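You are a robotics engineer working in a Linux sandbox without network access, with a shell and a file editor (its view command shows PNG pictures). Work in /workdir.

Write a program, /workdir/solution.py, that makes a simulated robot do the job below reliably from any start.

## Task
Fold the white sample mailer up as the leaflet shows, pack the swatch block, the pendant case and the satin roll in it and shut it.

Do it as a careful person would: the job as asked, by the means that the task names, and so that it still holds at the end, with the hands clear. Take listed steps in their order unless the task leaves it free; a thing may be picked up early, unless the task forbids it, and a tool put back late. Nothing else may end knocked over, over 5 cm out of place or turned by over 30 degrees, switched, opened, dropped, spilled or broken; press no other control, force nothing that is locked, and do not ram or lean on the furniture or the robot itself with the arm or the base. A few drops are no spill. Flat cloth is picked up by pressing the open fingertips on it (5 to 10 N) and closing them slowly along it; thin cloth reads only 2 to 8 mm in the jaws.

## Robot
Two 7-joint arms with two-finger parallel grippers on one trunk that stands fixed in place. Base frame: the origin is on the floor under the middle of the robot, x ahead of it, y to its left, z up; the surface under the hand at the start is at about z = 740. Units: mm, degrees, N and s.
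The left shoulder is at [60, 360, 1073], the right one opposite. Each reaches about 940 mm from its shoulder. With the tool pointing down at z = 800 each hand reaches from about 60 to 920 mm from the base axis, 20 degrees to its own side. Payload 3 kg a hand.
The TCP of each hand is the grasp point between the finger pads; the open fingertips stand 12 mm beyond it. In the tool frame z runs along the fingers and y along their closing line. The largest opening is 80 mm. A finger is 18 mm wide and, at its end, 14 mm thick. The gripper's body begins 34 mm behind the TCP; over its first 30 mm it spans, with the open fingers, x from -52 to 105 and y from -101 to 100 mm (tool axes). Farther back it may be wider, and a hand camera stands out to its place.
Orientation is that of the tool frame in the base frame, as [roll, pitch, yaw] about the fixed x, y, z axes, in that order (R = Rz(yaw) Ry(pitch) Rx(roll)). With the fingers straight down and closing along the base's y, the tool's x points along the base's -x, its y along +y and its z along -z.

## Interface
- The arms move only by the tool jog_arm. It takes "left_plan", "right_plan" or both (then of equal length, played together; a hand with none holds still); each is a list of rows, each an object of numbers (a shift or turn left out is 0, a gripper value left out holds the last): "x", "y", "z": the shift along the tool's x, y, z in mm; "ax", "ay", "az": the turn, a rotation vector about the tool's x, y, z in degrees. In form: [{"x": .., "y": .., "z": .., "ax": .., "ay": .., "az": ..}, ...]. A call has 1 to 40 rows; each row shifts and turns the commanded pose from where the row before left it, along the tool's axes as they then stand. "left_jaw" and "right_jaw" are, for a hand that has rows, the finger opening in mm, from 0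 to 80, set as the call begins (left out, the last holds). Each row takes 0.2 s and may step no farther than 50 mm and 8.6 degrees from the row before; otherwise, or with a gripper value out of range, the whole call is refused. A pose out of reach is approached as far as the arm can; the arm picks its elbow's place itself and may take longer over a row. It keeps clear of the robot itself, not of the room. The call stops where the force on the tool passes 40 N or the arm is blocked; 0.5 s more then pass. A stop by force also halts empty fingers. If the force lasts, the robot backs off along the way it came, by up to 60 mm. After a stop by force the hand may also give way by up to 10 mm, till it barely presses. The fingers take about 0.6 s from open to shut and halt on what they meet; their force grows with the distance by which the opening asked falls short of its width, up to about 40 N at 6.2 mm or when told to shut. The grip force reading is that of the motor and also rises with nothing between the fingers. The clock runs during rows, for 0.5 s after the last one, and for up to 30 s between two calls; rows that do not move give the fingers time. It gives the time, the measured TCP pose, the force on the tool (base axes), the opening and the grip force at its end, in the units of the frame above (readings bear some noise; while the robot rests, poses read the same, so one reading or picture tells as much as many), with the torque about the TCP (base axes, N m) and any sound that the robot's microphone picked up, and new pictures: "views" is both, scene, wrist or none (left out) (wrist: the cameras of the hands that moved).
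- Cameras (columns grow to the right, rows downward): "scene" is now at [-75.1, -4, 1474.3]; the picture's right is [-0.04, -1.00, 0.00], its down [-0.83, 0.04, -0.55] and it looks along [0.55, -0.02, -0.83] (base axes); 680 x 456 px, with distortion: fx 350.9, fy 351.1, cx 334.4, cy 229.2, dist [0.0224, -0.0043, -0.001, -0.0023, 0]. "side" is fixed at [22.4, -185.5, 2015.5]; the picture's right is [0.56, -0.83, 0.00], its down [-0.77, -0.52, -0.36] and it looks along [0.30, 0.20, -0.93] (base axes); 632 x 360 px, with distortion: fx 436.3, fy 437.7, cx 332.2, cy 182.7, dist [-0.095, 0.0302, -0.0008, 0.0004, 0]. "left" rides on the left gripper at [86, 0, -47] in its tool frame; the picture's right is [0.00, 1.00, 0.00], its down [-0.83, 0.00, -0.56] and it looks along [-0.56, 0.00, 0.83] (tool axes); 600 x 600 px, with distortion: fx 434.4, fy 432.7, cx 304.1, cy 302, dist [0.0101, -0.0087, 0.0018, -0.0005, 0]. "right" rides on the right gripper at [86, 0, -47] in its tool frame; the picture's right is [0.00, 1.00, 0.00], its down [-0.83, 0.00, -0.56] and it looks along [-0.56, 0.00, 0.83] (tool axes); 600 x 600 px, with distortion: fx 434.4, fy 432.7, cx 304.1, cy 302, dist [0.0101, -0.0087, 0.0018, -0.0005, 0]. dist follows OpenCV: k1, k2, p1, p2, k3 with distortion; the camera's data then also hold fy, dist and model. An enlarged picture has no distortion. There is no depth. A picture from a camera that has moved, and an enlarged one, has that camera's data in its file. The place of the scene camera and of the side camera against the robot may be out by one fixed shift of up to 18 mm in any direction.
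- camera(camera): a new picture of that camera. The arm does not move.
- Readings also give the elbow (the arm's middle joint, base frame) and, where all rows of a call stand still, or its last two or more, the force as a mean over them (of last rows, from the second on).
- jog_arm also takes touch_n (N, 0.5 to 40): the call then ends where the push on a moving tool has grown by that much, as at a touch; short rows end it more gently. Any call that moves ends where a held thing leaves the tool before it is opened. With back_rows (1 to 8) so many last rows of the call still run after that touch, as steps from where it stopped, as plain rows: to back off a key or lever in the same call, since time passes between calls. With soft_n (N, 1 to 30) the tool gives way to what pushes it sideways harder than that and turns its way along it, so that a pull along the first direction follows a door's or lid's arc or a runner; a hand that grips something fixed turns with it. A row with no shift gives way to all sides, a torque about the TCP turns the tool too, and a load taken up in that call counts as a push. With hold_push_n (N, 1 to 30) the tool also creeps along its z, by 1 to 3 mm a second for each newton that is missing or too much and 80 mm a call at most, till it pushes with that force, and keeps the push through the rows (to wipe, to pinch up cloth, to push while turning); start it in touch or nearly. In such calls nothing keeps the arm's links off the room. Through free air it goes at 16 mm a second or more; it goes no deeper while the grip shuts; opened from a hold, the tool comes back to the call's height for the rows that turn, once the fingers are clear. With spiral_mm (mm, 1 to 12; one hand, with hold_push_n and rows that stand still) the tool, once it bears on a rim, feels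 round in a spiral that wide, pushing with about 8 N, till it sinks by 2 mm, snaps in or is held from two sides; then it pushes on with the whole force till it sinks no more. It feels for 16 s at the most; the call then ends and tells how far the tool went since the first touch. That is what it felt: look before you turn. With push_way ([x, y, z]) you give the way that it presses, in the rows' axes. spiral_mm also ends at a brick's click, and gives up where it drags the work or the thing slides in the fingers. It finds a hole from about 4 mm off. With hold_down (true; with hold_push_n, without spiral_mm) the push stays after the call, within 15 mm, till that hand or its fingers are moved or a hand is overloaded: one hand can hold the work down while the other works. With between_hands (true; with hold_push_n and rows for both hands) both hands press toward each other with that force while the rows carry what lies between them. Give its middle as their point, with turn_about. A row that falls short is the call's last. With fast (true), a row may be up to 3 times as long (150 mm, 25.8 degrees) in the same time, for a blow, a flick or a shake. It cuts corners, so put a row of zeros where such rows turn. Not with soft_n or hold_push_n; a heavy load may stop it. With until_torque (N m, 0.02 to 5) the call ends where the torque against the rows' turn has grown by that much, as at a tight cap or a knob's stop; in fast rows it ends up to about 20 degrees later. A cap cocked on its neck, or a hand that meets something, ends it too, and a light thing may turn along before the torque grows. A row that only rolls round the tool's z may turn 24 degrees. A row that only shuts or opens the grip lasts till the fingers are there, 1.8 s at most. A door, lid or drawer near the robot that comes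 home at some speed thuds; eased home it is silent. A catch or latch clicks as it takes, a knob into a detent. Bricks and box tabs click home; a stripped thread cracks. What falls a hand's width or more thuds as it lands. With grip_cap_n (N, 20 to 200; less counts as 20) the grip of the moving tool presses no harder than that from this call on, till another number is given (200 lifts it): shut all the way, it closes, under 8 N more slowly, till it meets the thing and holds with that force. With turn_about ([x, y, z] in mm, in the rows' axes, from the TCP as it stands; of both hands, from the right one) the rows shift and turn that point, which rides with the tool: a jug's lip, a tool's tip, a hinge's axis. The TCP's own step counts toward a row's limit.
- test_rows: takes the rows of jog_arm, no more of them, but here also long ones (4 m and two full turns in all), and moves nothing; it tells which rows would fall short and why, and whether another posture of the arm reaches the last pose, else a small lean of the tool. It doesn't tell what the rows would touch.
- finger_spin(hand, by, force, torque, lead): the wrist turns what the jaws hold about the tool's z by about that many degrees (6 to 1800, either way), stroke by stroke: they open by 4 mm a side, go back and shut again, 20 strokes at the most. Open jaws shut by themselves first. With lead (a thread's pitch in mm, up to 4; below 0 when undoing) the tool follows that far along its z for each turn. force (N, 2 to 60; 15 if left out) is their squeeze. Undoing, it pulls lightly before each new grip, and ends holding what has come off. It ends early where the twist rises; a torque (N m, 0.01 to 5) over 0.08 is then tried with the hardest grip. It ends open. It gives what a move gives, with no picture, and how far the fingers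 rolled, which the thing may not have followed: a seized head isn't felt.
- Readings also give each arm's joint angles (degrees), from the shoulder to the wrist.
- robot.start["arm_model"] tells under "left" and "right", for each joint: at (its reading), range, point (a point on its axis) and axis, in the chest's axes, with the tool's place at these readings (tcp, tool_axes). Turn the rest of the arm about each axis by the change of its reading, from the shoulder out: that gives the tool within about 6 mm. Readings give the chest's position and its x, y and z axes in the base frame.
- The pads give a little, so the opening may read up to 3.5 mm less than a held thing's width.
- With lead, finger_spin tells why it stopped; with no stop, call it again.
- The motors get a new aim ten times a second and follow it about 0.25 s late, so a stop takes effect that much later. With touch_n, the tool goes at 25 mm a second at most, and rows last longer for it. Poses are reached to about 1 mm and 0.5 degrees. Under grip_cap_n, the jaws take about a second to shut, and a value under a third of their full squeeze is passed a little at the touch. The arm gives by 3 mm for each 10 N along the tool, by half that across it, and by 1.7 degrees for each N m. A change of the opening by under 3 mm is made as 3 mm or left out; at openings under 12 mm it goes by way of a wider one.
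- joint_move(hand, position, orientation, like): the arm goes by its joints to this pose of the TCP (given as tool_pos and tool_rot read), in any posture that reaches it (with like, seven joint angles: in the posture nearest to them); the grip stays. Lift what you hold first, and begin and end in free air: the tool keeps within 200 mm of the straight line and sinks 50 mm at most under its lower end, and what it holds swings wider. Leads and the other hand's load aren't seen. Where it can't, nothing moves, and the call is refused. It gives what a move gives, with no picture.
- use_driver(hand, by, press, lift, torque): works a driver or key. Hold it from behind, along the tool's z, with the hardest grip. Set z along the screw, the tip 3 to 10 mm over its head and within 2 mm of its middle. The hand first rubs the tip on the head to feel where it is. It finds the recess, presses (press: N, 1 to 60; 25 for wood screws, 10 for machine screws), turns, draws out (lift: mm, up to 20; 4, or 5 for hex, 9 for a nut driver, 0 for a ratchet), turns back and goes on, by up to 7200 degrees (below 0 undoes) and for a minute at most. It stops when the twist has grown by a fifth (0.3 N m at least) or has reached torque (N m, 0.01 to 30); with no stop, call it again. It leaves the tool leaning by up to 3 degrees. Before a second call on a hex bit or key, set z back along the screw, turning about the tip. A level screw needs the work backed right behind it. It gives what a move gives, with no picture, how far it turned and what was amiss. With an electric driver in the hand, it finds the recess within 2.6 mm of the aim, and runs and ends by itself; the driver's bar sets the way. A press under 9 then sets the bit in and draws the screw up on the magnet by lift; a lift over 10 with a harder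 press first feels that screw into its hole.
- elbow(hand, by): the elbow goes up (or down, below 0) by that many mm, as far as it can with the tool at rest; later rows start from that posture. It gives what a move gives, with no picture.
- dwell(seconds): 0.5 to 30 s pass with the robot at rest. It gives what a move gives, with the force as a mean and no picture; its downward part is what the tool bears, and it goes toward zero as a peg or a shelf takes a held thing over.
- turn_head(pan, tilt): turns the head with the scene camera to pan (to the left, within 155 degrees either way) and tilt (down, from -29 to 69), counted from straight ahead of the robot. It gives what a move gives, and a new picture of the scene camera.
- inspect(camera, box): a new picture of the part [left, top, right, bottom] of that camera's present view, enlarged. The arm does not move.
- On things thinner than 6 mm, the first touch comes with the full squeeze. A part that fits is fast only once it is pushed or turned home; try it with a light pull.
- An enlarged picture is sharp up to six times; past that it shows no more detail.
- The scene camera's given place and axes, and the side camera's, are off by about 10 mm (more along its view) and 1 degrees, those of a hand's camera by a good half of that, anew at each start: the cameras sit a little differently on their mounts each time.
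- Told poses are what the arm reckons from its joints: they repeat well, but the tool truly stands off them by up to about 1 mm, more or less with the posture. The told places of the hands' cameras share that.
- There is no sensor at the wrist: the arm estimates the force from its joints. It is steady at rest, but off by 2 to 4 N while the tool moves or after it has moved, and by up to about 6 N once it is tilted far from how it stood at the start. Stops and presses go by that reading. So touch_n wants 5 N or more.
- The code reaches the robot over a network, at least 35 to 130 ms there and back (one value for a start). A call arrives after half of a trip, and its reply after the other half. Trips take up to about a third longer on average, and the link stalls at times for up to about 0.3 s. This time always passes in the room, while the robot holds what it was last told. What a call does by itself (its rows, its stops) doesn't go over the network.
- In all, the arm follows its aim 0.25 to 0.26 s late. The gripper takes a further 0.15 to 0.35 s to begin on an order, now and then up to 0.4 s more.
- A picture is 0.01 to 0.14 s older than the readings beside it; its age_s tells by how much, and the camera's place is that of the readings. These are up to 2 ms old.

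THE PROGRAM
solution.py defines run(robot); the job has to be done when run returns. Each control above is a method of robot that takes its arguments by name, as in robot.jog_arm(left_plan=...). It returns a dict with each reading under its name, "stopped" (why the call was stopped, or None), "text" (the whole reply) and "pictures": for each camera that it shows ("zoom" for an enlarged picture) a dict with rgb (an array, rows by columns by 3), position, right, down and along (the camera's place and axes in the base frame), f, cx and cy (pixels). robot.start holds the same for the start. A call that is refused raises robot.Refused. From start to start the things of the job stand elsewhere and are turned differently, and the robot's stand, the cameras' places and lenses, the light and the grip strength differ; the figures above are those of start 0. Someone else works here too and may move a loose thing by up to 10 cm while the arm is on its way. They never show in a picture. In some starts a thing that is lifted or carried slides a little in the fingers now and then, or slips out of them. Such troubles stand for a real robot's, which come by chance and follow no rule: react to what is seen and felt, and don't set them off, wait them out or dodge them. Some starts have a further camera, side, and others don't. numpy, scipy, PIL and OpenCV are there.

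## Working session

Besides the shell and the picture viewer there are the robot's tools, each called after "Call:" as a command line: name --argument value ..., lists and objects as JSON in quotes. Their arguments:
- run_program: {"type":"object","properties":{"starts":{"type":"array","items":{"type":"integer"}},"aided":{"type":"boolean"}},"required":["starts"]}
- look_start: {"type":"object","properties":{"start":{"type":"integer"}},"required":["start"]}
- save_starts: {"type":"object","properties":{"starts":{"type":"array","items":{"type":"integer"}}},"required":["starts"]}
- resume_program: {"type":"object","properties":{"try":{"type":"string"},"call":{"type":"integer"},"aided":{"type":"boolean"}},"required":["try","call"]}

Start 0 reads:
time: 0.0
left_tool_pos: [480.1, 68.0, 1033.4]
left_tool_rot: [180.0, 0.0, -180.0]
left_force: [0.0, 0.0, 0.0]
left_torque: [0.0, 0.0, 0.0]
left_finger_gap: 80.1
left_grasp_force: 0.1
left_joint angles: [29.2, -3.7, 5.5, 128.8, 0.4, 54.9, 34.5]
left_elbow: [110.0, 323.0, 1393.9]
right_tool_pos: [513.9, -256.6, 1081.2]
right_tool_rot: [-180.0, 0.0, -179.9]
right_force: [0.0, 0.0, 0.0]
right_torque: [0.0, 0.0, 0.0]
right_finger_gap: 80.1
right_grasp_force: 0.2
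right_joint angles: [5.7, -14.6, 6.7, 133.1, 1.9, 61.4, 11.2]
right_elbow: [59.0, -349.9, 1399.0]
chest position: [0.0, -0.1, 1073.0]
chest axes: [[1.0, 0.0004, 0.0], [-0.0004, 1.0, 0.0], [0.0, 0.0, 1.0]]
head pan, tilt: [-2.6, 56.4]
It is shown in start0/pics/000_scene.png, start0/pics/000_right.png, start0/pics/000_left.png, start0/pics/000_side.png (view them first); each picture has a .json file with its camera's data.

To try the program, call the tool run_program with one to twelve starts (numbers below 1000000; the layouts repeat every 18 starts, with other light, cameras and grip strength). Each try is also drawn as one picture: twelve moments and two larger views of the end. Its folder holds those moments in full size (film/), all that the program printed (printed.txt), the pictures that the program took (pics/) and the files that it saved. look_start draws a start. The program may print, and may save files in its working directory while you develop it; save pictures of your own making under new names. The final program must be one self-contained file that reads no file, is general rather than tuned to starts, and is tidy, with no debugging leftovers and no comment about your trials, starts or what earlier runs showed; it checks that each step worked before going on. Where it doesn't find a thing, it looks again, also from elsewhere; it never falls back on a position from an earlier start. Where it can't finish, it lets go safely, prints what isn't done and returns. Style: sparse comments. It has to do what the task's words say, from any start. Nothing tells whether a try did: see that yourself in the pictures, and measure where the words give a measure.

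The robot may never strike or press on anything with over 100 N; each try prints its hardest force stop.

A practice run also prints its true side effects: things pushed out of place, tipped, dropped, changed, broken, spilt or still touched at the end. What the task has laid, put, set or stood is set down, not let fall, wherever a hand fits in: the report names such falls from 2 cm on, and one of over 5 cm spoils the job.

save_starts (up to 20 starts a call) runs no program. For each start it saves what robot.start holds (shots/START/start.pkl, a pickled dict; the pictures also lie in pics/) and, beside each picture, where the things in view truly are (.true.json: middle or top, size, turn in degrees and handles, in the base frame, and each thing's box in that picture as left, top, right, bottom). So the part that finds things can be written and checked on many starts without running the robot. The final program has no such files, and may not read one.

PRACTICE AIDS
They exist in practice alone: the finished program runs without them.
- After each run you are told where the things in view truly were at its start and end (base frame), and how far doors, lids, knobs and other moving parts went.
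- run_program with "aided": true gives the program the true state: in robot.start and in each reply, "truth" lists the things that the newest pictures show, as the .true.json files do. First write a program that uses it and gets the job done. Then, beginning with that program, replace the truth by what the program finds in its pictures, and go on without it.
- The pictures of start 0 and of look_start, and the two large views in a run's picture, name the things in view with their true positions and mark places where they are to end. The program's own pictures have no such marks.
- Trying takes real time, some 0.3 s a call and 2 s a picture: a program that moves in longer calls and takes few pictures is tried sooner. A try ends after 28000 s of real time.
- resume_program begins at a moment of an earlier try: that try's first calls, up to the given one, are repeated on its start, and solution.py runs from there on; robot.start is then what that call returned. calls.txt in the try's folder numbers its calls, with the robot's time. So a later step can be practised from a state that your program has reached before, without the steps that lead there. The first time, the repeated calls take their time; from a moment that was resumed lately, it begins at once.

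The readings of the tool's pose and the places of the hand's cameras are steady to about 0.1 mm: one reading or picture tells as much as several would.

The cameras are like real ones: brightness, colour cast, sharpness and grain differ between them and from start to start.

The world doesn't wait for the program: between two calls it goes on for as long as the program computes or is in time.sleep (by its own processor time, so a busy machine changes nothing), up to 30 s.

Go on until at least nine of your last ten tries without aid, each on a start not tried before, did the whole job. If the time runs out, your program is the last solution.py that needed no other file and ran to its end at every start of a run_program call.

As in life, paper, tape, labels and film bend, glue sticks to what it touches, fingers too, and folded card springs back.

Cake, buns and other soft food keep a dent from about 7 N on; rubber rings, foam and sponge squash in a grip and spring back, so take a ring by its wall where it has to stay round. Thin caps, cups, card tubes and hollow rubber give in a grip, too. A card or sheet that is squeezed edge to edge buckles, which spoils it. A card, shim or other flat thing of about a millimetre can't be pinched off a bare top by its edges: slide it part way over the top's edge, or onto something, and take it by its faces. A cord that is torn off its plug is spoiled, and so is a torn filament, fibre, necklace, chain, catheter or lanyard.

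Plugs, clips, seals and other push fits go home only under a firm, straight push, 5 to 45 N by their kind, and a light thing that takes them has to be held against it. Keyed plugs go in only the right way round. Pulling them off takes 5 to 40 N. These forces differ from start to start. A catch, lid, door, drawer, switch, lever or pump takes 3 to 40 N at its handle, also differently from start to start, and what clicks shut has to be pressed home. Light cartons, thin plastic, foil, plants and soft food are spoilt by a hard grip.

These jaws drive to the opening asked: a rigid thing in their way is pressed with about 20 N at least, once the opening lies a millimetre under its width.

```bash
cd /workdir; ls -laR . | head -50; for f in start0/pics/*.json; do echo $f; cat $f; echo; done; nproc; free -g
```

```text
.:
total 16
drwxr-xr-x  4 agent agent 4096 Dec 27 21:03 .
drwxr-xr-x 22 root  root  4096 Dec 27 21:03 ..
drwxr-xr-x  2 agent agent 4096 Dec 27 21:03 pics
drwxr-xr-x  3 agent agent 4096 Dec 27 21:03 start0

./pics:
total 8
drwxr-xr-x 2 agent agent 4096 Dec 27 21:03 .
drwxr-xr-x 4 agent agent 4096 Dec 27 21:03 ..

./start0:
total 12
drwxr-xr-x 3 agent agent 4096 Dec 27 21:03 .
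drwxr-xr-x 4 agent agent 4096 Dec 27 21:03 ..
drwxr-xr-x 2 agent agent 4096 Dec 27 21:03 pics

./start0/pics:
total 1596
drwxr-xr-x 2 agent agent   4096 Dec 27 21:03 .
drwxr-xr-x 3 agent agent   4096 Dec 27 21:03 ..
-rw-r--r-- 1 agent agent    271 Jan  1  1970 000_left.json
-rw-r--r-- 1 agent agent 445915 Jan  1  1970 000_left.png
-rw-r--r-- 1 agent agent    274 Jan  1  1970 000_right.json
-rw-r--r-- 1 agent agent 433926 Jan  1  1970 000_right.png
-rw-r--r-- 1 agent agent    273 Jan  1  1970 000_scene.json
-rw-r--r-- 1 agent agent 393273 Jan  1  1970 000_scene.png
-rw-r--r-- 1 agent agent    274 Jan  1  1970 000_side.json
-rw-r--r-- 1 agent agent 329122 Jan  1  1970 000_side.png
start0/pics/000_left.json
{"position": [393.4, 68.0, 1081.2], "right": [0.0011, 1.0, 0.0016], "down": [0.8262, -0.0018, 0.5634], "along": [0.5634, 0.0007, -0.8262], "f": 434.4, "cx": 304.1, "cy": 302.0, "fy": 432.7, "dist": [0.0101, -0.0087, 0.0018, -0.0005, 0], "model": "radial", "age_s": 0.027}
start0/pics/000_right.json
{"position": [427.6, -256.5, 1128.0], "right": [-0.0002, 1.0, 0.0009], "down": [0.8261, -0.0003, 0.5636], "along": [0.5636, 0.0008, -0.8261], "f": 434.4, "cx": 304.1, "cy": 302.0, "fy": 432.7, "dist": [0.0101, -0.0087, 0.0018, -0.0005, 0], "model": "radial", "age_s": 0.027}
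start0/pics/000_scene.json
{"position": [-75.1, -4.0, 1474.3], "right": [-0.0443, -0.999, 0.0], "down": [-0.8322, 0.0369, -0.5533], "along": [0.5527, -0.0245, -0.833], "f": 350.9, "cx": 334.4, "cy": 229.2, "fy": 351.1, "dist": [0.0224, -0.0043, -0.001, -0.0023, 0], "model": "radial", "age_s": 0.043}
start0/pics/000_side.json
{"position": [22.4, -185.5, 2015.5], "right": [0.5585, -0.8295, 0.0], "down": [-0.7749, -0.5218, -0.3566], "along": [0.2958, 0.1992, -0.9343], "f": 436.3, "cx": 332.2, "cy": 182.7, "fy": 437.7, "dist": [-0.095, 0.0302, -0.0008, 0.0004, 0], "model": "radial", "age_s": 0.044}
2
               total        used        free      shared  buff/cache   available
Mem:               3           0           3           0           0           3
Swap:              0           0           0
```

View /workdir/start0/pics/000_scene.png

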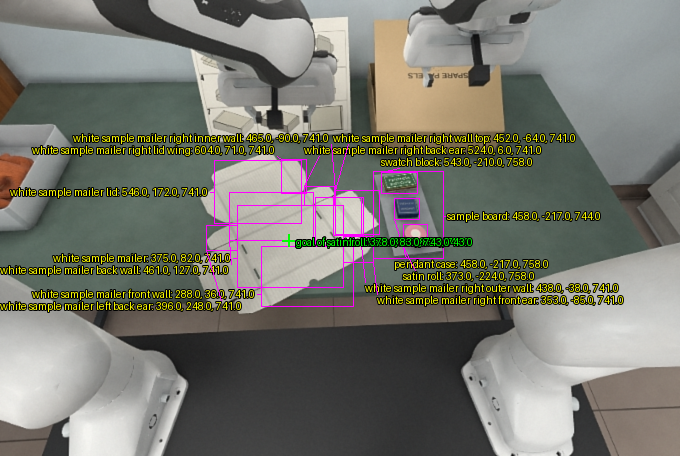

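View /workdir/start0/pics/000_right.png

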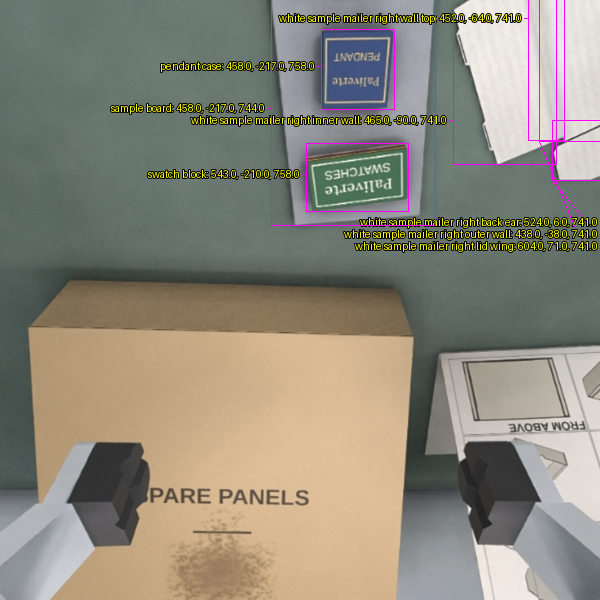

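View /workdir/start0/pics/000_left.png

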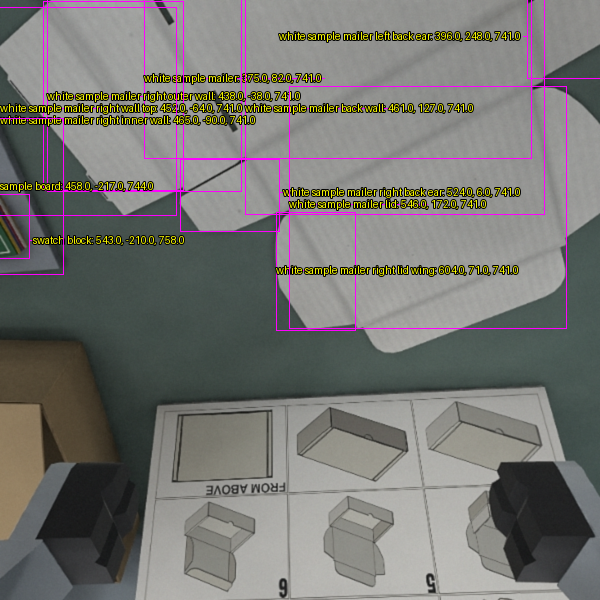

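View /workdir/start0/pics/000_side.png

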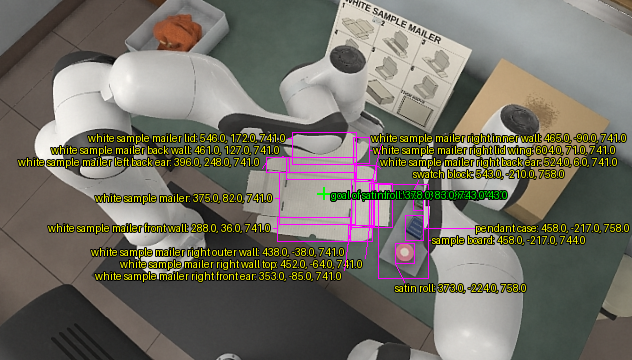

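Call:
save_starts --starts '[0,1,2,3,4,5,6,7,8,9,10,11,12,13,14,15,16,17]'

```text
shots/0: start.pkl, pics/000_scene.true.json, pics/000_right.true.json, pics/000_left.true.json, pics/000_side.true.json
shots/1: start.pkl, pics/000_scene.true.json, pics/000_right.true.json, pics/000_left.true.json, pics/000_side.true.json
shots/2: start.pkl, pics/000_scene.true.json, pics/000_right.true.json, pics/000_left.true.json, pics/000_side.true.json
shots/3: start.pkl, pics/000_scene.true.json, pics/000_right.true.json, pics/000_left.true.json, pics/000_side.true.json
shots/4: start.pkl, pics/000_scene.true.json, pics/000_right.true.json, pics/000_left.true.json, pics/000_side.true.json
shots/5: start.pkl, pics/000_scene.true.json, pics/000_right.true.json, pics/000_left.true.json, pics/000_side.true.json
shots/6: start.pkl, pics/000_scene.true.json, pics/000_right.true.json, pics/000_left.true.json, pics/000_side.true.json
shots/7: start.pkl, pics/000_scene.true.json, pics/000_right.true.json, pics/000_left.true.json, pics/000_side.true.json
shots/8: start.pkl, pics/000_scene.true.json, pics/000_right.true.json, pics/000_left.true.json, pics/000_side.true.json
shots/9: start.pkl, pics/000_scene.true.json, pics/000_right.true.json, pics/000_left.true.json, pics/000_side.true.json
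shots/10: start.pkl, pics/000_scene.true.json, pics/000_right.true.json, pics/000_left.true.json, pics/000_side.true.json
shots/11: start.pkl, pics/000_scene.true.json, pics/000_right.true.json, pics/000_left.true.json, pics/000_side.true.json
shots/12: start.pkl, pics/000_scene.true.json, pics/000_right.true.json, pics/000_left.true.json, pics/000_side.true.json
shots/13: start.pkl, pics/000_scene.true.json, pics/000_right.true.json, pics/000_left.true.json, pics/000_side.true.json
shots/14: start.pkl, pics/000_scene.true.json, pics/000_right.true.json, pics/000_left.true.json, pics/000_side.true.json
shots/15: start.pkl, pics/000_scene.true.json, pics/000_right.true.json, pics/000_left.true.json, pics/000_side.true.json
shots/16: start.pkl, pics/000_scene.true.json, pics/000_right.true.json, pics/000_left.true.json, pics/000_side.true.json
shots/17: start.pkl, pics/000_scene.true.json, pics/000_right.true.json, pics/000_left.true.json, pics/000_side.true.json
```

```bash
cd /workdir; ls -R shots/0; cat shots/0/pics/000_scene.true.json; echo; python3 -c "
import pickle
d=pickle.load(open('shots/0/start.pkl','rb'))
for k,v in d.items():
    if k=='pictures':
        for c,p in v.items(): print(c,{a:(b if a!='rgb' else b.shape) for a,b in p.items()})
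    else: print(k,':',v)
"; python3 -V; pip list 2>/dev/null
```

```text
shots/0:
pics
start.pkl

shots/0/pics:
000_left.json
000_left.png
000_left.true.json
000_right.json
000_right.png
000_right.true.json
000_scene.json
000_scene.png
000_scene.true.json
000_side.json
000_side.png
000_side.true.json
{"time_s": 0.0, "things": [{"name": "white sample mailer", "centre": [375.0, 82.0, 741.0], "size": [216.0, 143.0, 3.0], "yaw": -62.0, "tilt": 0, "foot_top_z": [740.0, 743.0], "box": [237, 205, 343, 287]}, {"name": "swatch block", "centre": [543.0, -210.0, 758.0], "size": [85.0, 45.0, 18.0], "yaw": -82.0, "tilt": 0, "foot_top_z": [749.0, 767.0], "box": [381, 172, 417, 193]}, {"name": "white sample mailer inside", "top": [378.0, 83.0, 743.0], "size": [172.0, 116.0], "yaw": -62.0}, {"name": "pendant case", "centre": [458.0, -217.0, 758.0], "size": [52.0, 52.0, 18.0], "yaw": -89.0, "tilt": 0, "foot_top_z": [749.0, 767.0], "box": [394, 198, 419, 219]}, {"name": "satin roll", "centre": [373.0, -224.0, 758.0], "size": [52.0, 52.0, 18.0], "yaw": -85.0, "tilt": 0, "foot_top_z": [749.0, 767.0], "box": [403, 224, 427, 246]}, {"name": "white sample mailer back wall", "centre": [461.0, 127.0, 741.0], "moves": "turns", "axis": [0.47, -0.88, 0.0], "pivot": [438.0, 115.0, 741.0], "now": -0.0, "shut_open": [90.0, 0.0], "box": [229, 192, 313, 240]}, {"name": "white sample mailer right back ear", "centre": [524.0, 6.0, 741.0], "handles": [[533.0, -20.0, 741.0]], "moves": "turns", "axis": [-0.88, -0.47, 0.0], "pivot": [511.0, 35.0, 741.0], "now": 0.0, "shut_open": [90.0, 0.0], "box": [304, 186, 334, 205]}, {"name": "white sample mailer right outer wall", "centre": [438.0, -38.0, 741.0], "moves": "turns", "axis": [-0.88, -0.47, 0.0], "pivot": [425.0, -14.0, 741.0], "now": 0.0, "shut_open": [90.0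, 0.0], "box": [315, 197, 361, 245]}, {"name": "white sample mailer right lid wing", "centre": [604.0, 71.0, 741.0], "handles": [[626.0, 64.0, 741.0]], "moves": "turns", "axis": [-0.88, -0.47, 0.0], "pivot": [590.0, 86.0, 741.0], "now": 0.0, "shut_open": [90.0, 0.0], "box": [281, 159, 306, 193]}, {"name": "white sample mailer lid", "centre": [546.0, 172.0, 741.0], "moves": "turns", "axis": [0.47, -0.88, 0.0], "pivot": [485.0, 140.0, 741.0], "now": 0.0, "shut_open": [90.0, 0.0], "box": [214, 160, 301, 223]}, {"name": "white sample mailer right wall top", "centre": [452.0, -64.0, 741.0], "moves": "turns", "axis": [-0.88, -0.47, 0.0], "pivot": [450.0, -61.0, 741.0], "now": 0.0, "shut_open": [90.0, 0.0], "box": [333, 197, 363, 235]}, {"name": "white sample mailer right inner wall", "centre": [465.0, -90.0, 741.0], "handles": [[474.0, -106.0, 741.0]], "moves": "turns", "axis": [-0.88, -0.47, 0.0], "pivot": [453.0, -67.0, 741.0], "now": 0.0, "shut_open": [90.0, 0.0], "box": [335, 190, 379, 234]}, {"name": "sample board", "centre": [458.0, -217.0, 744.0], "size": [120.0, 260.0, 9.0], "yaw": -85.0, "tilt": 0, "foot_top_z": [740.0, 749.0], "box": [373, 171, 443, 258]}, {"name": "white sample mailer front wall", "centre": [288.0, 36.0, 741.0], "moves": "turns", "axis": [-0.47, 0.88, 0.0], "pivot": [311.0, 48.0, 741.0], "now": 0.0, "shut_open": [90.0, 0.0], "box": [261, 246, 353, 306]}, {"name": "white sample mailer left back ear", "centre": [396.0, 248.0, 741.0], "handles": [[380.0, 270.0, 741.0]], "moves": "turns", "axis": [0.88, 0.47, 0.0], "pivot": [413.0, 220.0, 741.0], "now": 0.0, "shut_open": [90.0, 0.0], "box": [206, 225, 237, 250]}, {"name": "white sample mailer right front ear", "centre": [353.0, -85.0, 741.0], "handles": [[369.0, -107.0, 741.0]], "moves": "turns", "axis":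 [-0.88, -0.47, 0.0], "pivot": [336.0, -57.0, 741.0], "now": -0.0, "shut_open": [90.0, 0.0], "box": [343, 236, 373, 262]}]}
stopped : None
text : time: 0.0
left_tool_pos: [480.1, 68.0, 1033.4]
left_tool_rot: [180.0, 0.0, -180.0]
left_force: [0.0, 0.0, 0.0]
left_torque: [0.0, 0.0, 0.0]
left_finger_gap: 80.1
left_grasp_force: 0.1
left_joint angles: [29.2, -3.7, 5.5, 128.8, 0.4, 54.9, 34.5]
left_elbow: [110.0, 323.0, 1393.9]
right_tool_pos: [513.9, -256.6, 1081.2]
right_tool_rot: [-180.0, 0.0, -179.9]
right_force: [0.0, 0.0, 0.0]
right_torque: [0.0, 0.0, 0.0]
right_finger_gap: 80.1
right_grasp_force: 0.2
right_joint angles: [5.7, -14.6, 6.7, 133.1, 1.9, 61.4, 11.2]
right_elbow: [59.0, -349.9, 1399.0]
chest position: [0.0, -0.1, 1073.0]
chest axes: [[1.0, 0.0004, 0.0], [-0.0004, 1.0, 0.0], [0.0, 0.0, 1.0]]
head pan, tilt: [-2.6, 56.4]
time : 0.0
left_tool_pos : [480.1, 68.0, 1033.4]
left_tool_rot : [180.0, 0.0, -180.0]
left_force : [0.0, 0.0, 0.0]
left_torque : [0.0, 0.0, 0.0]
left_finger_gap : 80.1
left_grasp_force : 0.1
left_joint angles : [29.2, -3.7, 5.5, 128.8, 0.4, 54.9, 34.5]
left_elbow : [110.0, 323.0, 1393.9]
right_tool_pos : [513.9, -256.6, 1081.2]
right_tool_rot : [-180.0, 0.0, -179.9]
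right_force : [0.0, 0.0, 0.0]
right_torque : [0.0, 0.0, 0.0]
right_finger_gap : 80.1
right_grasp_force : 0.2
right_joint angles : [5.7, -14.6, 6.7, 133.1, 1.9, 61.4, 11.2]
right_elbow : [59.0, -349.9, 1399.0]
chest position : [0.0, -0.1, 1073.0]
chest axes : [[1.0, 0.0004, 0.0], [-0.0004, 1.0, 0.0], [0.0, 0.0, 1.0]]
head pan, tilt : [-2.6, 56.4]
scene {'position': array([ -75.1,   -4. , 1474.3]), 'right': array([-0.0443, -0.999 ,  0.    ]), 'down': array([-0.8322,  0.0369, -0.5533]), 'along': array([ 0.5527, -0.0245, -0.833 ]), 'f': 350.9, 'cx': 334.4, 'cy': 229.2, 'fy': 351.1, 'dist': array([ 0.0224, -0.0043, -0.001 , -0.0023,  0.    ]), 'model': 'radial', 'age_s': 0.043, 'rgb': (456, 680, 3)}
right {'position': array([ 427.6, -256.5, 1128. ]), 'right': array([-2.e-04,  1.e+00,  9.e-04]), 'down': array([ 8.261e-01, -3.000e-04,  5.636e-01]), 'along': array([ 5.636e-01,  8.000e-04, -8.261e-01]), 'f': 434.4, 'cx': 304.1, 'cy': 302.0, 'fy': 432.7, 'dist': array([ 0.0101, -0.0087,  0.0018, -0.0005,  0.    ]), 'model': 'radial', 'age_s': 0.027, 'rgb': (600, 600, 3)}
left {'position': array([ 393.4,   68. , 1081.2]), 'right': array([0.0011, 1.    , 0.0016]), 'down': array([ 0.8262, -0.0018,  0.5634]), 'along': array([ 5.634e-01,  7.000e-04, -8.262e-01]), 'f': 434.4, 'cx': 304.1, 'cy': 302.0, 'fy': 432.7, 'dist': array([ 0.0101, -0.0087,  0.0018, -0.0005,  0.    ]), 'model': 'radial', 'age_s': 0.027, 'rgb': (600, 600, 3)}
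side {'position': array([  22.4, -185.5, 2015.5]), 'right': array([ 0.5585, -0.8295,  0.    ]), 'down': array([-0.7749, -0.5218, -0.3566]), 'along': array([ 0.2958,  0.1992, -0.9343]), 'f': 436.3, 'cx': 332.2, 'cy': 182.7, 'fy': 437.7, 'dist': array([-0.095 ,  0.0302, -0.0008,  0.0004,  0.    ]), 'model': 'radial', 'age_s': 0.044, 'rgb': (360, 632, 3)}
arm_model : {'left': {'at': [29.21, -3.69, 5.54, 128.78, 0.42, 54.9, 34.48], 'range': [[-164.0, 164.0], [-99.0, 99.0], [-164.0, 164.0], [6.0, 174.0], [-164.0, 164.0], [-33.0, 179.0], [-209.0, 119.0]], 'point': [[60.0, 360.0, 0.0], [60.0, 360.0, 0.0], [42.3, 369.9, 315.3], [109.9, 323.0, 320.6], [407.6, 117.7, 167.3], [407.6, 117.7, 167.3], [480.1, 67.9, 60.3]], 'axis': [[0.0, 0.0, -1.0], [0.4881, 0.8728, 0.0], [0.0561, -0.0314, -0.9979], [0.5698, 0.8217, 0.0062], [-0.6743, 0.4632, 0.5751], [0.5664, 0.8242, 0.0002], [0.0, -0.0003, 1.0]], 'slides': [False, False, False, False, False, False, False], 'tcp': [480.1, 67.9, -39.7], 'tool_axes': [[-1.0, 0.0002, 0.0], [0.0002, 1.0, 0.0003], [0.0, 0.0003, -1.0]]}, 'right': {'at': [5.68, -14.61, 6.74, 133.13, 1.92, 61.38, 11.22], 'range': [[-164.0, 164.0], [-99.0, 99.0], [-164.0, 164.0], [6.0, 174.0], [-164.0, 164.0], [-33.0, 179.0], [-209.0, 119.0]], 'point': [[60.0, -360.0, 0.0], [60.0, -360.0, 0.0], [-19.3, -367.9, 305.8], [58.6, -350.4, 326.4], [427.4, -274.0, 215.0], [427.4, -274.0, 215.0], [513.7, -256.8, 108.1]], 'axis': [[0.0, 0.0, 1.0], [-0.099, 0.9951, 0.0], [-0.251, -0.025, 0.9677], [-0.2113, 0.977, -0.0296], [0.861, 0.1717, -0.4787], [-0.1957, 0.9807, -0.0002], [0.0005, -0.0001, -1.0]], 'slides': [False, False, False, False, False, False, False], 'tcp': [513.8, -256.8, 8.1], 'tool_axes': [[-1.0, -0.0011, -0.0005], [-0.0011, 1.0, -0.0001], [0.0005, -0.0001, -1.0]]}}
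Python 3.13.15
```

```bash
cd /workdir; python3 -c "
import numpy, scipy, cv2, PIL
print(numpy.__version__, scipy.__version__, cv2.__version__, PIL.__version__)
import importlib
for m in ['matplotlib','mujoco','skimage','torch','sklearn']:
    try: importlib.import_module(m); print(m,'ok')
    except Exception as e: print(m,'no')
"
python3 - <<'E'
import json,glob,pickle,numpy as np
from PIL import Image
for s in range(18):
    th={}
    for f in glob.glob(f'shots/{s}/pics/*.true.json'):
        for t in json.load(open(f))['things']: th[t['name']]=t
    d=pickle.load(open(f'shots/{s}/start.pkl','rb'))
    print(s,d['left_tool_pos'],d['right_tool_pos'],d['head pan, tilt'],d['chest position'])
    for n,t in th.items():
        if 'size' in t: print('    ',n,t.get('centre',t.get('top')),t['size'],t['yaw'])
ims=[Image.fromarray(pickle.load(open(f'shots/{s}/start.pkl','rb'))['pictures']['scene']['rgb']) for s in range(18)]
for k in range(2):
    W=Image.new('RGB',(680*3,456*3))
    for i in range(9): W.paste(ims[k*9+i],((i%3)*680,(i//3)*456))
    W.save(f'/tmp/m{k}.png')
E
```

```text
2.3.5 1.16.1 4.12.0 12.3.0
matplotlib no
mujoco ok
skimage no
torch no
sklearn no
0 [480.1, 68.0, 1033.4] [513.9, -256.6, 1081.2] [-2.6, 56.4] [0.0, -0.1, 1073.0]
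     white sample mailer [375.0, 82.0, 741.0] [216.0, 143.0, 3.0] -62.0
     swatch block [543.0, -210.0, 758.0] [85.0, 45.0, 18.0] -82.0
     white sample mailer inside [378.0, 83.0, 743.0] [172.0, 116.0] -62.0
     pendant case [458.0, -217.0, 758.0] [52.0, 52.0, 18.0] -89.0
     satin roll [373.0, -224.0, 758.0] [52.0, 52.0, 18.0] -85.0
     sample board [458.0, -217.0, 744.0] [120.0, 260.0, 9.0] -85.0
1 [531.6, 153.4, 1080.1] [509.6, -373.8, 1030.3] [-10.7, 58.6] [-0.0, 0.1, 1072.9]
     white sample mailer [381.0, 93.0, 741.0] [216.0, 143.0, 3.0] -75.0
     swatch block [283.0, -301.0, 758.0] [85.0, 45.0, 18.0] 128.0
     white sample mailer inside [385.0, 94.0, 743.0] [172.0, 116.0] -75.0
     pendant case [352.0, -251.0, 758.0] [52.0, 52.0, 18.0] 121.0
     satin roll [422.0, -202.0, 758.0] [52.0, 52.0, 18.0] 125.0
     mailing box [690.0, -374.0, 781.0] [350.0, 330.0, 82.0] 93.0
     sample board [352.0, -251.0, 744.0] [120.0, 260.0, 9.0] 125.0
     leaflet [812.0, 132.0, 873.0] [420.0, 193.0, 265.0] -90.0
2 [544.7, 279.6, 1059.1] [595.4, -208.9, 1079.3] [8.2, 56.2] [0.0, -0.1, 1073.0]
     white sample mailer [439.0, 222.0, 741.0] [216.0, 143.0, 3.0] -123.0
     swatch block [436.0, -219.0, 758.0] [85.0, 45.0, 18.0] -139.0
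     white sample mailer inside [442.0, 220.0, 743.0] [172.0, 116.0] -123.0
     pendant case [384.0, -152.0, 758.0] [52.0, 52.0, 18.0] -146.0
     satin roll [332.0, -85.0, 758.0] [52.0, 52.0, 18.0] -142.0
     mailing box [741.0, -187.0, 781.0] [350.0, 330.0, 82.0] -83.0
3 [478.7, 75.3, 976.5] [617.3, -317.1, 1063.8] [-5.9, 56.7] [-0.2, 0.0, 1072.9]
     white sample mailer [355.0, 95.0, 741.0] [216.0, 143.0, 3.0] -101.0
     swatch block [497.0, -161.0, 758.0] [85.0, 45.0, 18.0] 12.0
     white sample mailer inside [359.0, 94.0, 743.0] [172.0, 116.0] -101.0
     pendant case [510.0, -245.0, 758.0] [52.0, 52.0, 18.0] 5.0
     satin roll [522.0, -329.0, 758.0] [52.0, 52.0, 18.0] 9.0
4 [535.1, 270.5, 1056.0] [611.1, -219.3, 1005.5] [5.2, 51.8] [-0.0, -0.2, 1072.9]
     white sample mailer [510.0, 163.0, 741.0] [216.0, 143.0, 3.0] -108.0
     swatch block [496.0, -192.0, 758.0] [85.0, 45.0, 18.0] 135.0
     white sample mailer inside [514.0, 162.0, 743.0] [172.0, 116.0] -108.0
     pendant case [559.0, -135.0, 758.0] [52.0, 52.0, 18.0] 128.0
     satin roll [622.0, -78.0, 758.0] [52.0, 52.0, 18.0] 132.0
     sample board [559.0, -135.0, 744.0] [120.0, 260.0, 9.0] 132.0
5 [645.1, 156.5, 1073.3] [518.6, -367.3, 1051.7] [-3.7, 55.7] [-0.0, 0.1, 1073.2]
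     white sample mailer [424.0, 171.0, 741.0] [216.0, 143.0, 3.0] -112.0
     swatch block [413.0, -383.0, 758.0] [85.0, 45.0, 18.0] -161.0
     white sample mailer inside [428.0, 169.0, 743.0] [172.0, 116.0] -112.0
     pendant case [389.0, -302.0, 758.0] [52.0, 52.0, 18.0] -168.0
     satin roll [365.0, -220.0, 758.0] [52.0, 52.0, 18.0] -164.0
     sample board [389.0, -302.0, 744.0] [120.0, 260.0, 9.0] -164.0
     leaflet [917.0, 97.0, 873.0] [420.0, 193.0, 265.0] -88.0
     mailing box [785.0, -315.0, 781.0] [350.0, 330.0, 82.0] 89.0
6 [483.2, 191.9, 1006.8] [503.3, -269.2, 1008.8] [-2.1, 55.6] [0.1, 0.0, 1073.2]
     white sample mailer [379.0, 141.0, 741.0] [216.0, 143.0, 3.0] -79.0
     swatch block [524.0, -168.0, 758.0] [85.0, 45.0, 18.0] -88.0
     white sample mailer inside [383.0, 142.0, 743.0] [172.0, 116.0] -79.0
     pendant case [439.0, -167.0, 758.0] [52.0, 52.0, 18.0] -95.0
     satin roll [354.0, -166.0, 758.0] [52.0, 52.0, 18.0] -91.0
     sample board [439.0, -167.0, 744.0] [120.0, 260.0, 9.0] -91.0
7 [453.4, 287.1, 1060.3] [503.9, -148.6, 990.0] [10.1, 56.5] [-0.1, 0.2, 1073.0]
     white sample mailer [420.0, 278.0, 741.0] [216.0, 143.0, 3.0] -95.0
     swatch block [334.0, -51.0, 758.0] [85.0, 45.0, 18.0] 41.0
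     white sample mailer inside [424.0, 278.0, 743.0] [172.0, 116.0] -95.0
     pendant case [387.0, -118.0, 758.0] [52.0, 52.0, 18.0] 34.0
     satin roll [440.0, -185.0, 758.0] [52.0, 52.0, 18.0] 38.0
     sample board [387.0, -118.0, 744.0] [120.0, 260.0, 9.0] 38.0
     mailing box [763.0, -214.0, 781.0] [350.0, 330.0, 82.0] 166.0
8 [548.8, 197.7, 996.7] [454.6, -250.7, 1024.7] [-1.1, 57.1] [0.0, 0.2, 1073.0]
     white sample mailer [387.0, 131.0, 741.0] [216.0, 143.0, 3.0] -116.0
     swatch block [483.0, -194.0, 758.0] [85.0, 45.0, 18.0] -78.0
     white sample mailer inside [390.0, 129.0, 743.0] [172.0, 116.0] -116.0
     pendant case [399.0, -208.0, 758.0] [52.0, 52.0, 18.0] -85.0
     satin roll [315.0, -221.0, 758.0] [52.0, 52.0, 18.0] -81.0
     sample board [399.0, -208.0, 744.0] [120.0, 260.0, 9.0] -81.0
     leaflet [823.0, 173.0, 873.0] [420.0, 193.0, 265.0] -78.0
9 [477.7, 83.3, 974.7] [450.7, -397.1, 1002.5] [-1.8, 55.9] [-0.3, 0.1, 1072.9]
     white sample mailer [466.0, 50.0, 741.0] [216.0, 143.0, 3.0] -101.0
     swatch block [398.0, -305.0, 758.0] [85.0, 45.0, 18.0] 80.0
     white sample mailer inside [470.0, 50.0, 743.0] [172.0, 116.0] -101.0
     pendant case [481.0, -324.0, 758.0] [52.0, 52.0, 18.0] 73.0
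     satin roll [564.0, -344.0, 758.0] [52.0, 52.0, 18.0] 77.0
     sample board [481.0, -324.0, 744.0] [120.0, 260.0, 9.0] 77.0
10 [617.2, 20.0, 1047.8] [390.1, -379.2, 1001.4] [-7.2, 57.6] [0.0, -0.1, 1073.1]
     white sample mailer [397.0, 76.0, 741.0] [216.0, 143.0, 3.0] -79.0
     swatch block [347.0, -269.0, 758.0] [85.0, 45.0, 18.0] 23.0
     white sample mailer inside [401.0, 77.0, 743.0] [172.0, 116.0] -79.0
     pendant case [377.0, -348.0, 758.0] [52.0, 52.0, 18.0] 16.0
     satin roll [407.0, -428.0, 758.0] [52.0, 52.0, 18.0] 20.0
     sample board [377.0, -348.0, 744.0] [120.0, 260.0, 9.0] 20.0
     leaflet [850.0, 40.0, 873.0] [420.0, 193.0, 265.0] -90.0
11 [472.4, 207.8, 990.6] [500.8, -194.5, 1035.2] [4.9, 55.2] [0.1, -0.0, 1073.0]
     white sample mailer [411.0, 187.0, 741.0] [216.0, 143.0, 3.0] -75.0
     swatch block [536.0, -131.0, 758.0] [85.0, 45.0, 18.0] -83.0
     white sample mailer inside [415.0, 188.0, 743.0] [172.0, 116.0] -75.0
     pendant case [451.0, -137.0, 758.0] [52.0, 52.0, 18.0] -90.0
     satin roll [366.0, -144.0, 758.0] [52.0, 52.0, 18.0] -86.0
     sample board [451.0, -137.0, 744.0] [120.0, 260.0, 9.0] -86.0
12 [484.8, -20.0, 999.3] [401.3, -365.2, 1061.1] [-13.1, 57.2] [0.2, -0.0, 1072.9]
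     white sample mailer [392.0, 53.0, 741.0] [216.0, 143.0, 3.0] -113.0
     swatch block [328.0, -416.0, 758.0] [85.0, 45.0, 18.0] 140.0
     white sample mailer inside [395.0, 51.0, 743.0] [172.0, 116.0] -113.0
     pendant case [385.0, -353.0, 758.0] [52.0, 52.0, 18.0] 133.0
     satin roll [443.0, -291.0, 758.0] [52.0, 52.0, 18.0] 137.0
     sample board [385.0, -353.0, 744.0] [120.0, 260.0, 9.0] 137.0
13 [611.7, 132.7, 1033.1] [518.6, -279.4, 1059.2] [-8.7, 58.2] [-0.0, -0.1, 1073.3]
     white sample mailer [392.0, 124.0, 741.0] [216.0, 143.0, 3.0] -78.0
     swatch block [400.0, -334.0, 758.0] [85.0, 45.0, 18.0] -171.0
     white sample mailer inside [396.0, 125.0, 743.0] [172.0, 116.0] -78.0
     pendant case [391.0, -250.0, 758.0] [52.0, 52.0, 18.0] -178.0
     satin roll [382.0, -165.0, 758.0] [52.0, 52.0, 18.0] -174.0
     leaflet [864.0, 65.0, 873.0] [420.0, 193.0, 265.0] -98.0
     sample board [391.0, -250.0, 744.0] [120.0, 260.0, 9.0] -174.0
14 [547.9, 280.3, 1041.4] [525.7, -157.4, 1030.5] [5.6, 54.1] [0.0, 0.0, 1072.8]
     white sample mailer [397.0, 158.0, 741.0] [216.0, 143.0, 3.0] -80.0
     swatch block [416.0, -168.0, 758.0] [85.0, 45.0, 18.0] 108.0
     white sample mailer inside [401.0, 159.0, 743.0] [172.0, 116.0] -80.0
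     pendant case [498.0, -146.0, 758.0] [52.0, 52.0, 18.0] 101.0
     satin roll [580.0, -124.0, 758.0] [52.0, 52.0, 18.0] 105.0
     sample board [498.0, -146.0, 744.0] [120.0, 260.0, 9.0] 105.0
15 [546.5, 29.6, 1066.8] [358.8, -370.6, 1081.5] [-9.6, 58.4] [-0.2, -0.2, 1072.9]
     white sample mailer [325.0, 29.0, 741.0] [216.0, 143.0, 3.0] -87.0
     swatch block [280.0, -282.0, 758.0] [85.0, 45.0, 18.0] 98.0
     white sample mailer inside [329.0, 29.0, 743.0] [172.0, 116.0] -87.0
     pendant case [364.0, -275.0, 758.0] [52.0, 52.0, 18.0] 91.0
     satin roll [449.0, -268.0, 758.0] [52.0, 52.0, 18.0] 95.0
     sample board [364.0, -275.0, 744.0] [120.0, 260.0, 9.0] 95.0
     leaflet [788.0, 179.0, 873.0] [420.0, 193.0, 265.0] -88.0
16 [558.3, 272.3, 979.4] [548.8, -243.3, 1012.2] [-5.1, 57.7] [-0.1, -0.1, 1072.9]
     white sample mailer [457.0, 211.0, 741.0] [216.0, 143.0, 3.0] -110.0
     swatch block [445.0, -101.0, 758.0] [85.0, 45.0, 18.0] -11.0
     white sample mailer inside [460.0, 210.0, 743.0] [172.0, 116.0] -110.0
     pendant case [424.0, -184.0, 758.0] [52.0, 52.0, 18.0] -18.0
     satin roll [403.0, -266.0, 758.0] [52.0, 52.0, 18.0] -14.0
     sample board [424.0, -184.0, 744.0] [120.0, 260.0, 9.0] -14.0
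17 [581.5, 387.2, 1044.2] [578.1, -190.1, 1041.6] [1.4, 51.9] [0.0, -0.1, 1073.0]
     white sample mailer [546.0, 253.0, 741.0] [216.0, 143.0, 3.0] -38.0
     swatch block [504.0, -56.0, 758.0] [85.0, 45.0, 18.0] -5.0
     white sample mailer inside [548.0, 256.0, 743.0] [172.0, 116.0] -38.0
     pendant case [492.0, -140.0, 758.0] [52.0, 52.0, 18.0] -12.0
     satin roll [479.0, -225.0, 758.0] [52.0, 52.0, 18.0] -8.0
     sample board [492.0, -140.0, 744.0] [120.0, 260.0, 9.0] -8.0
```

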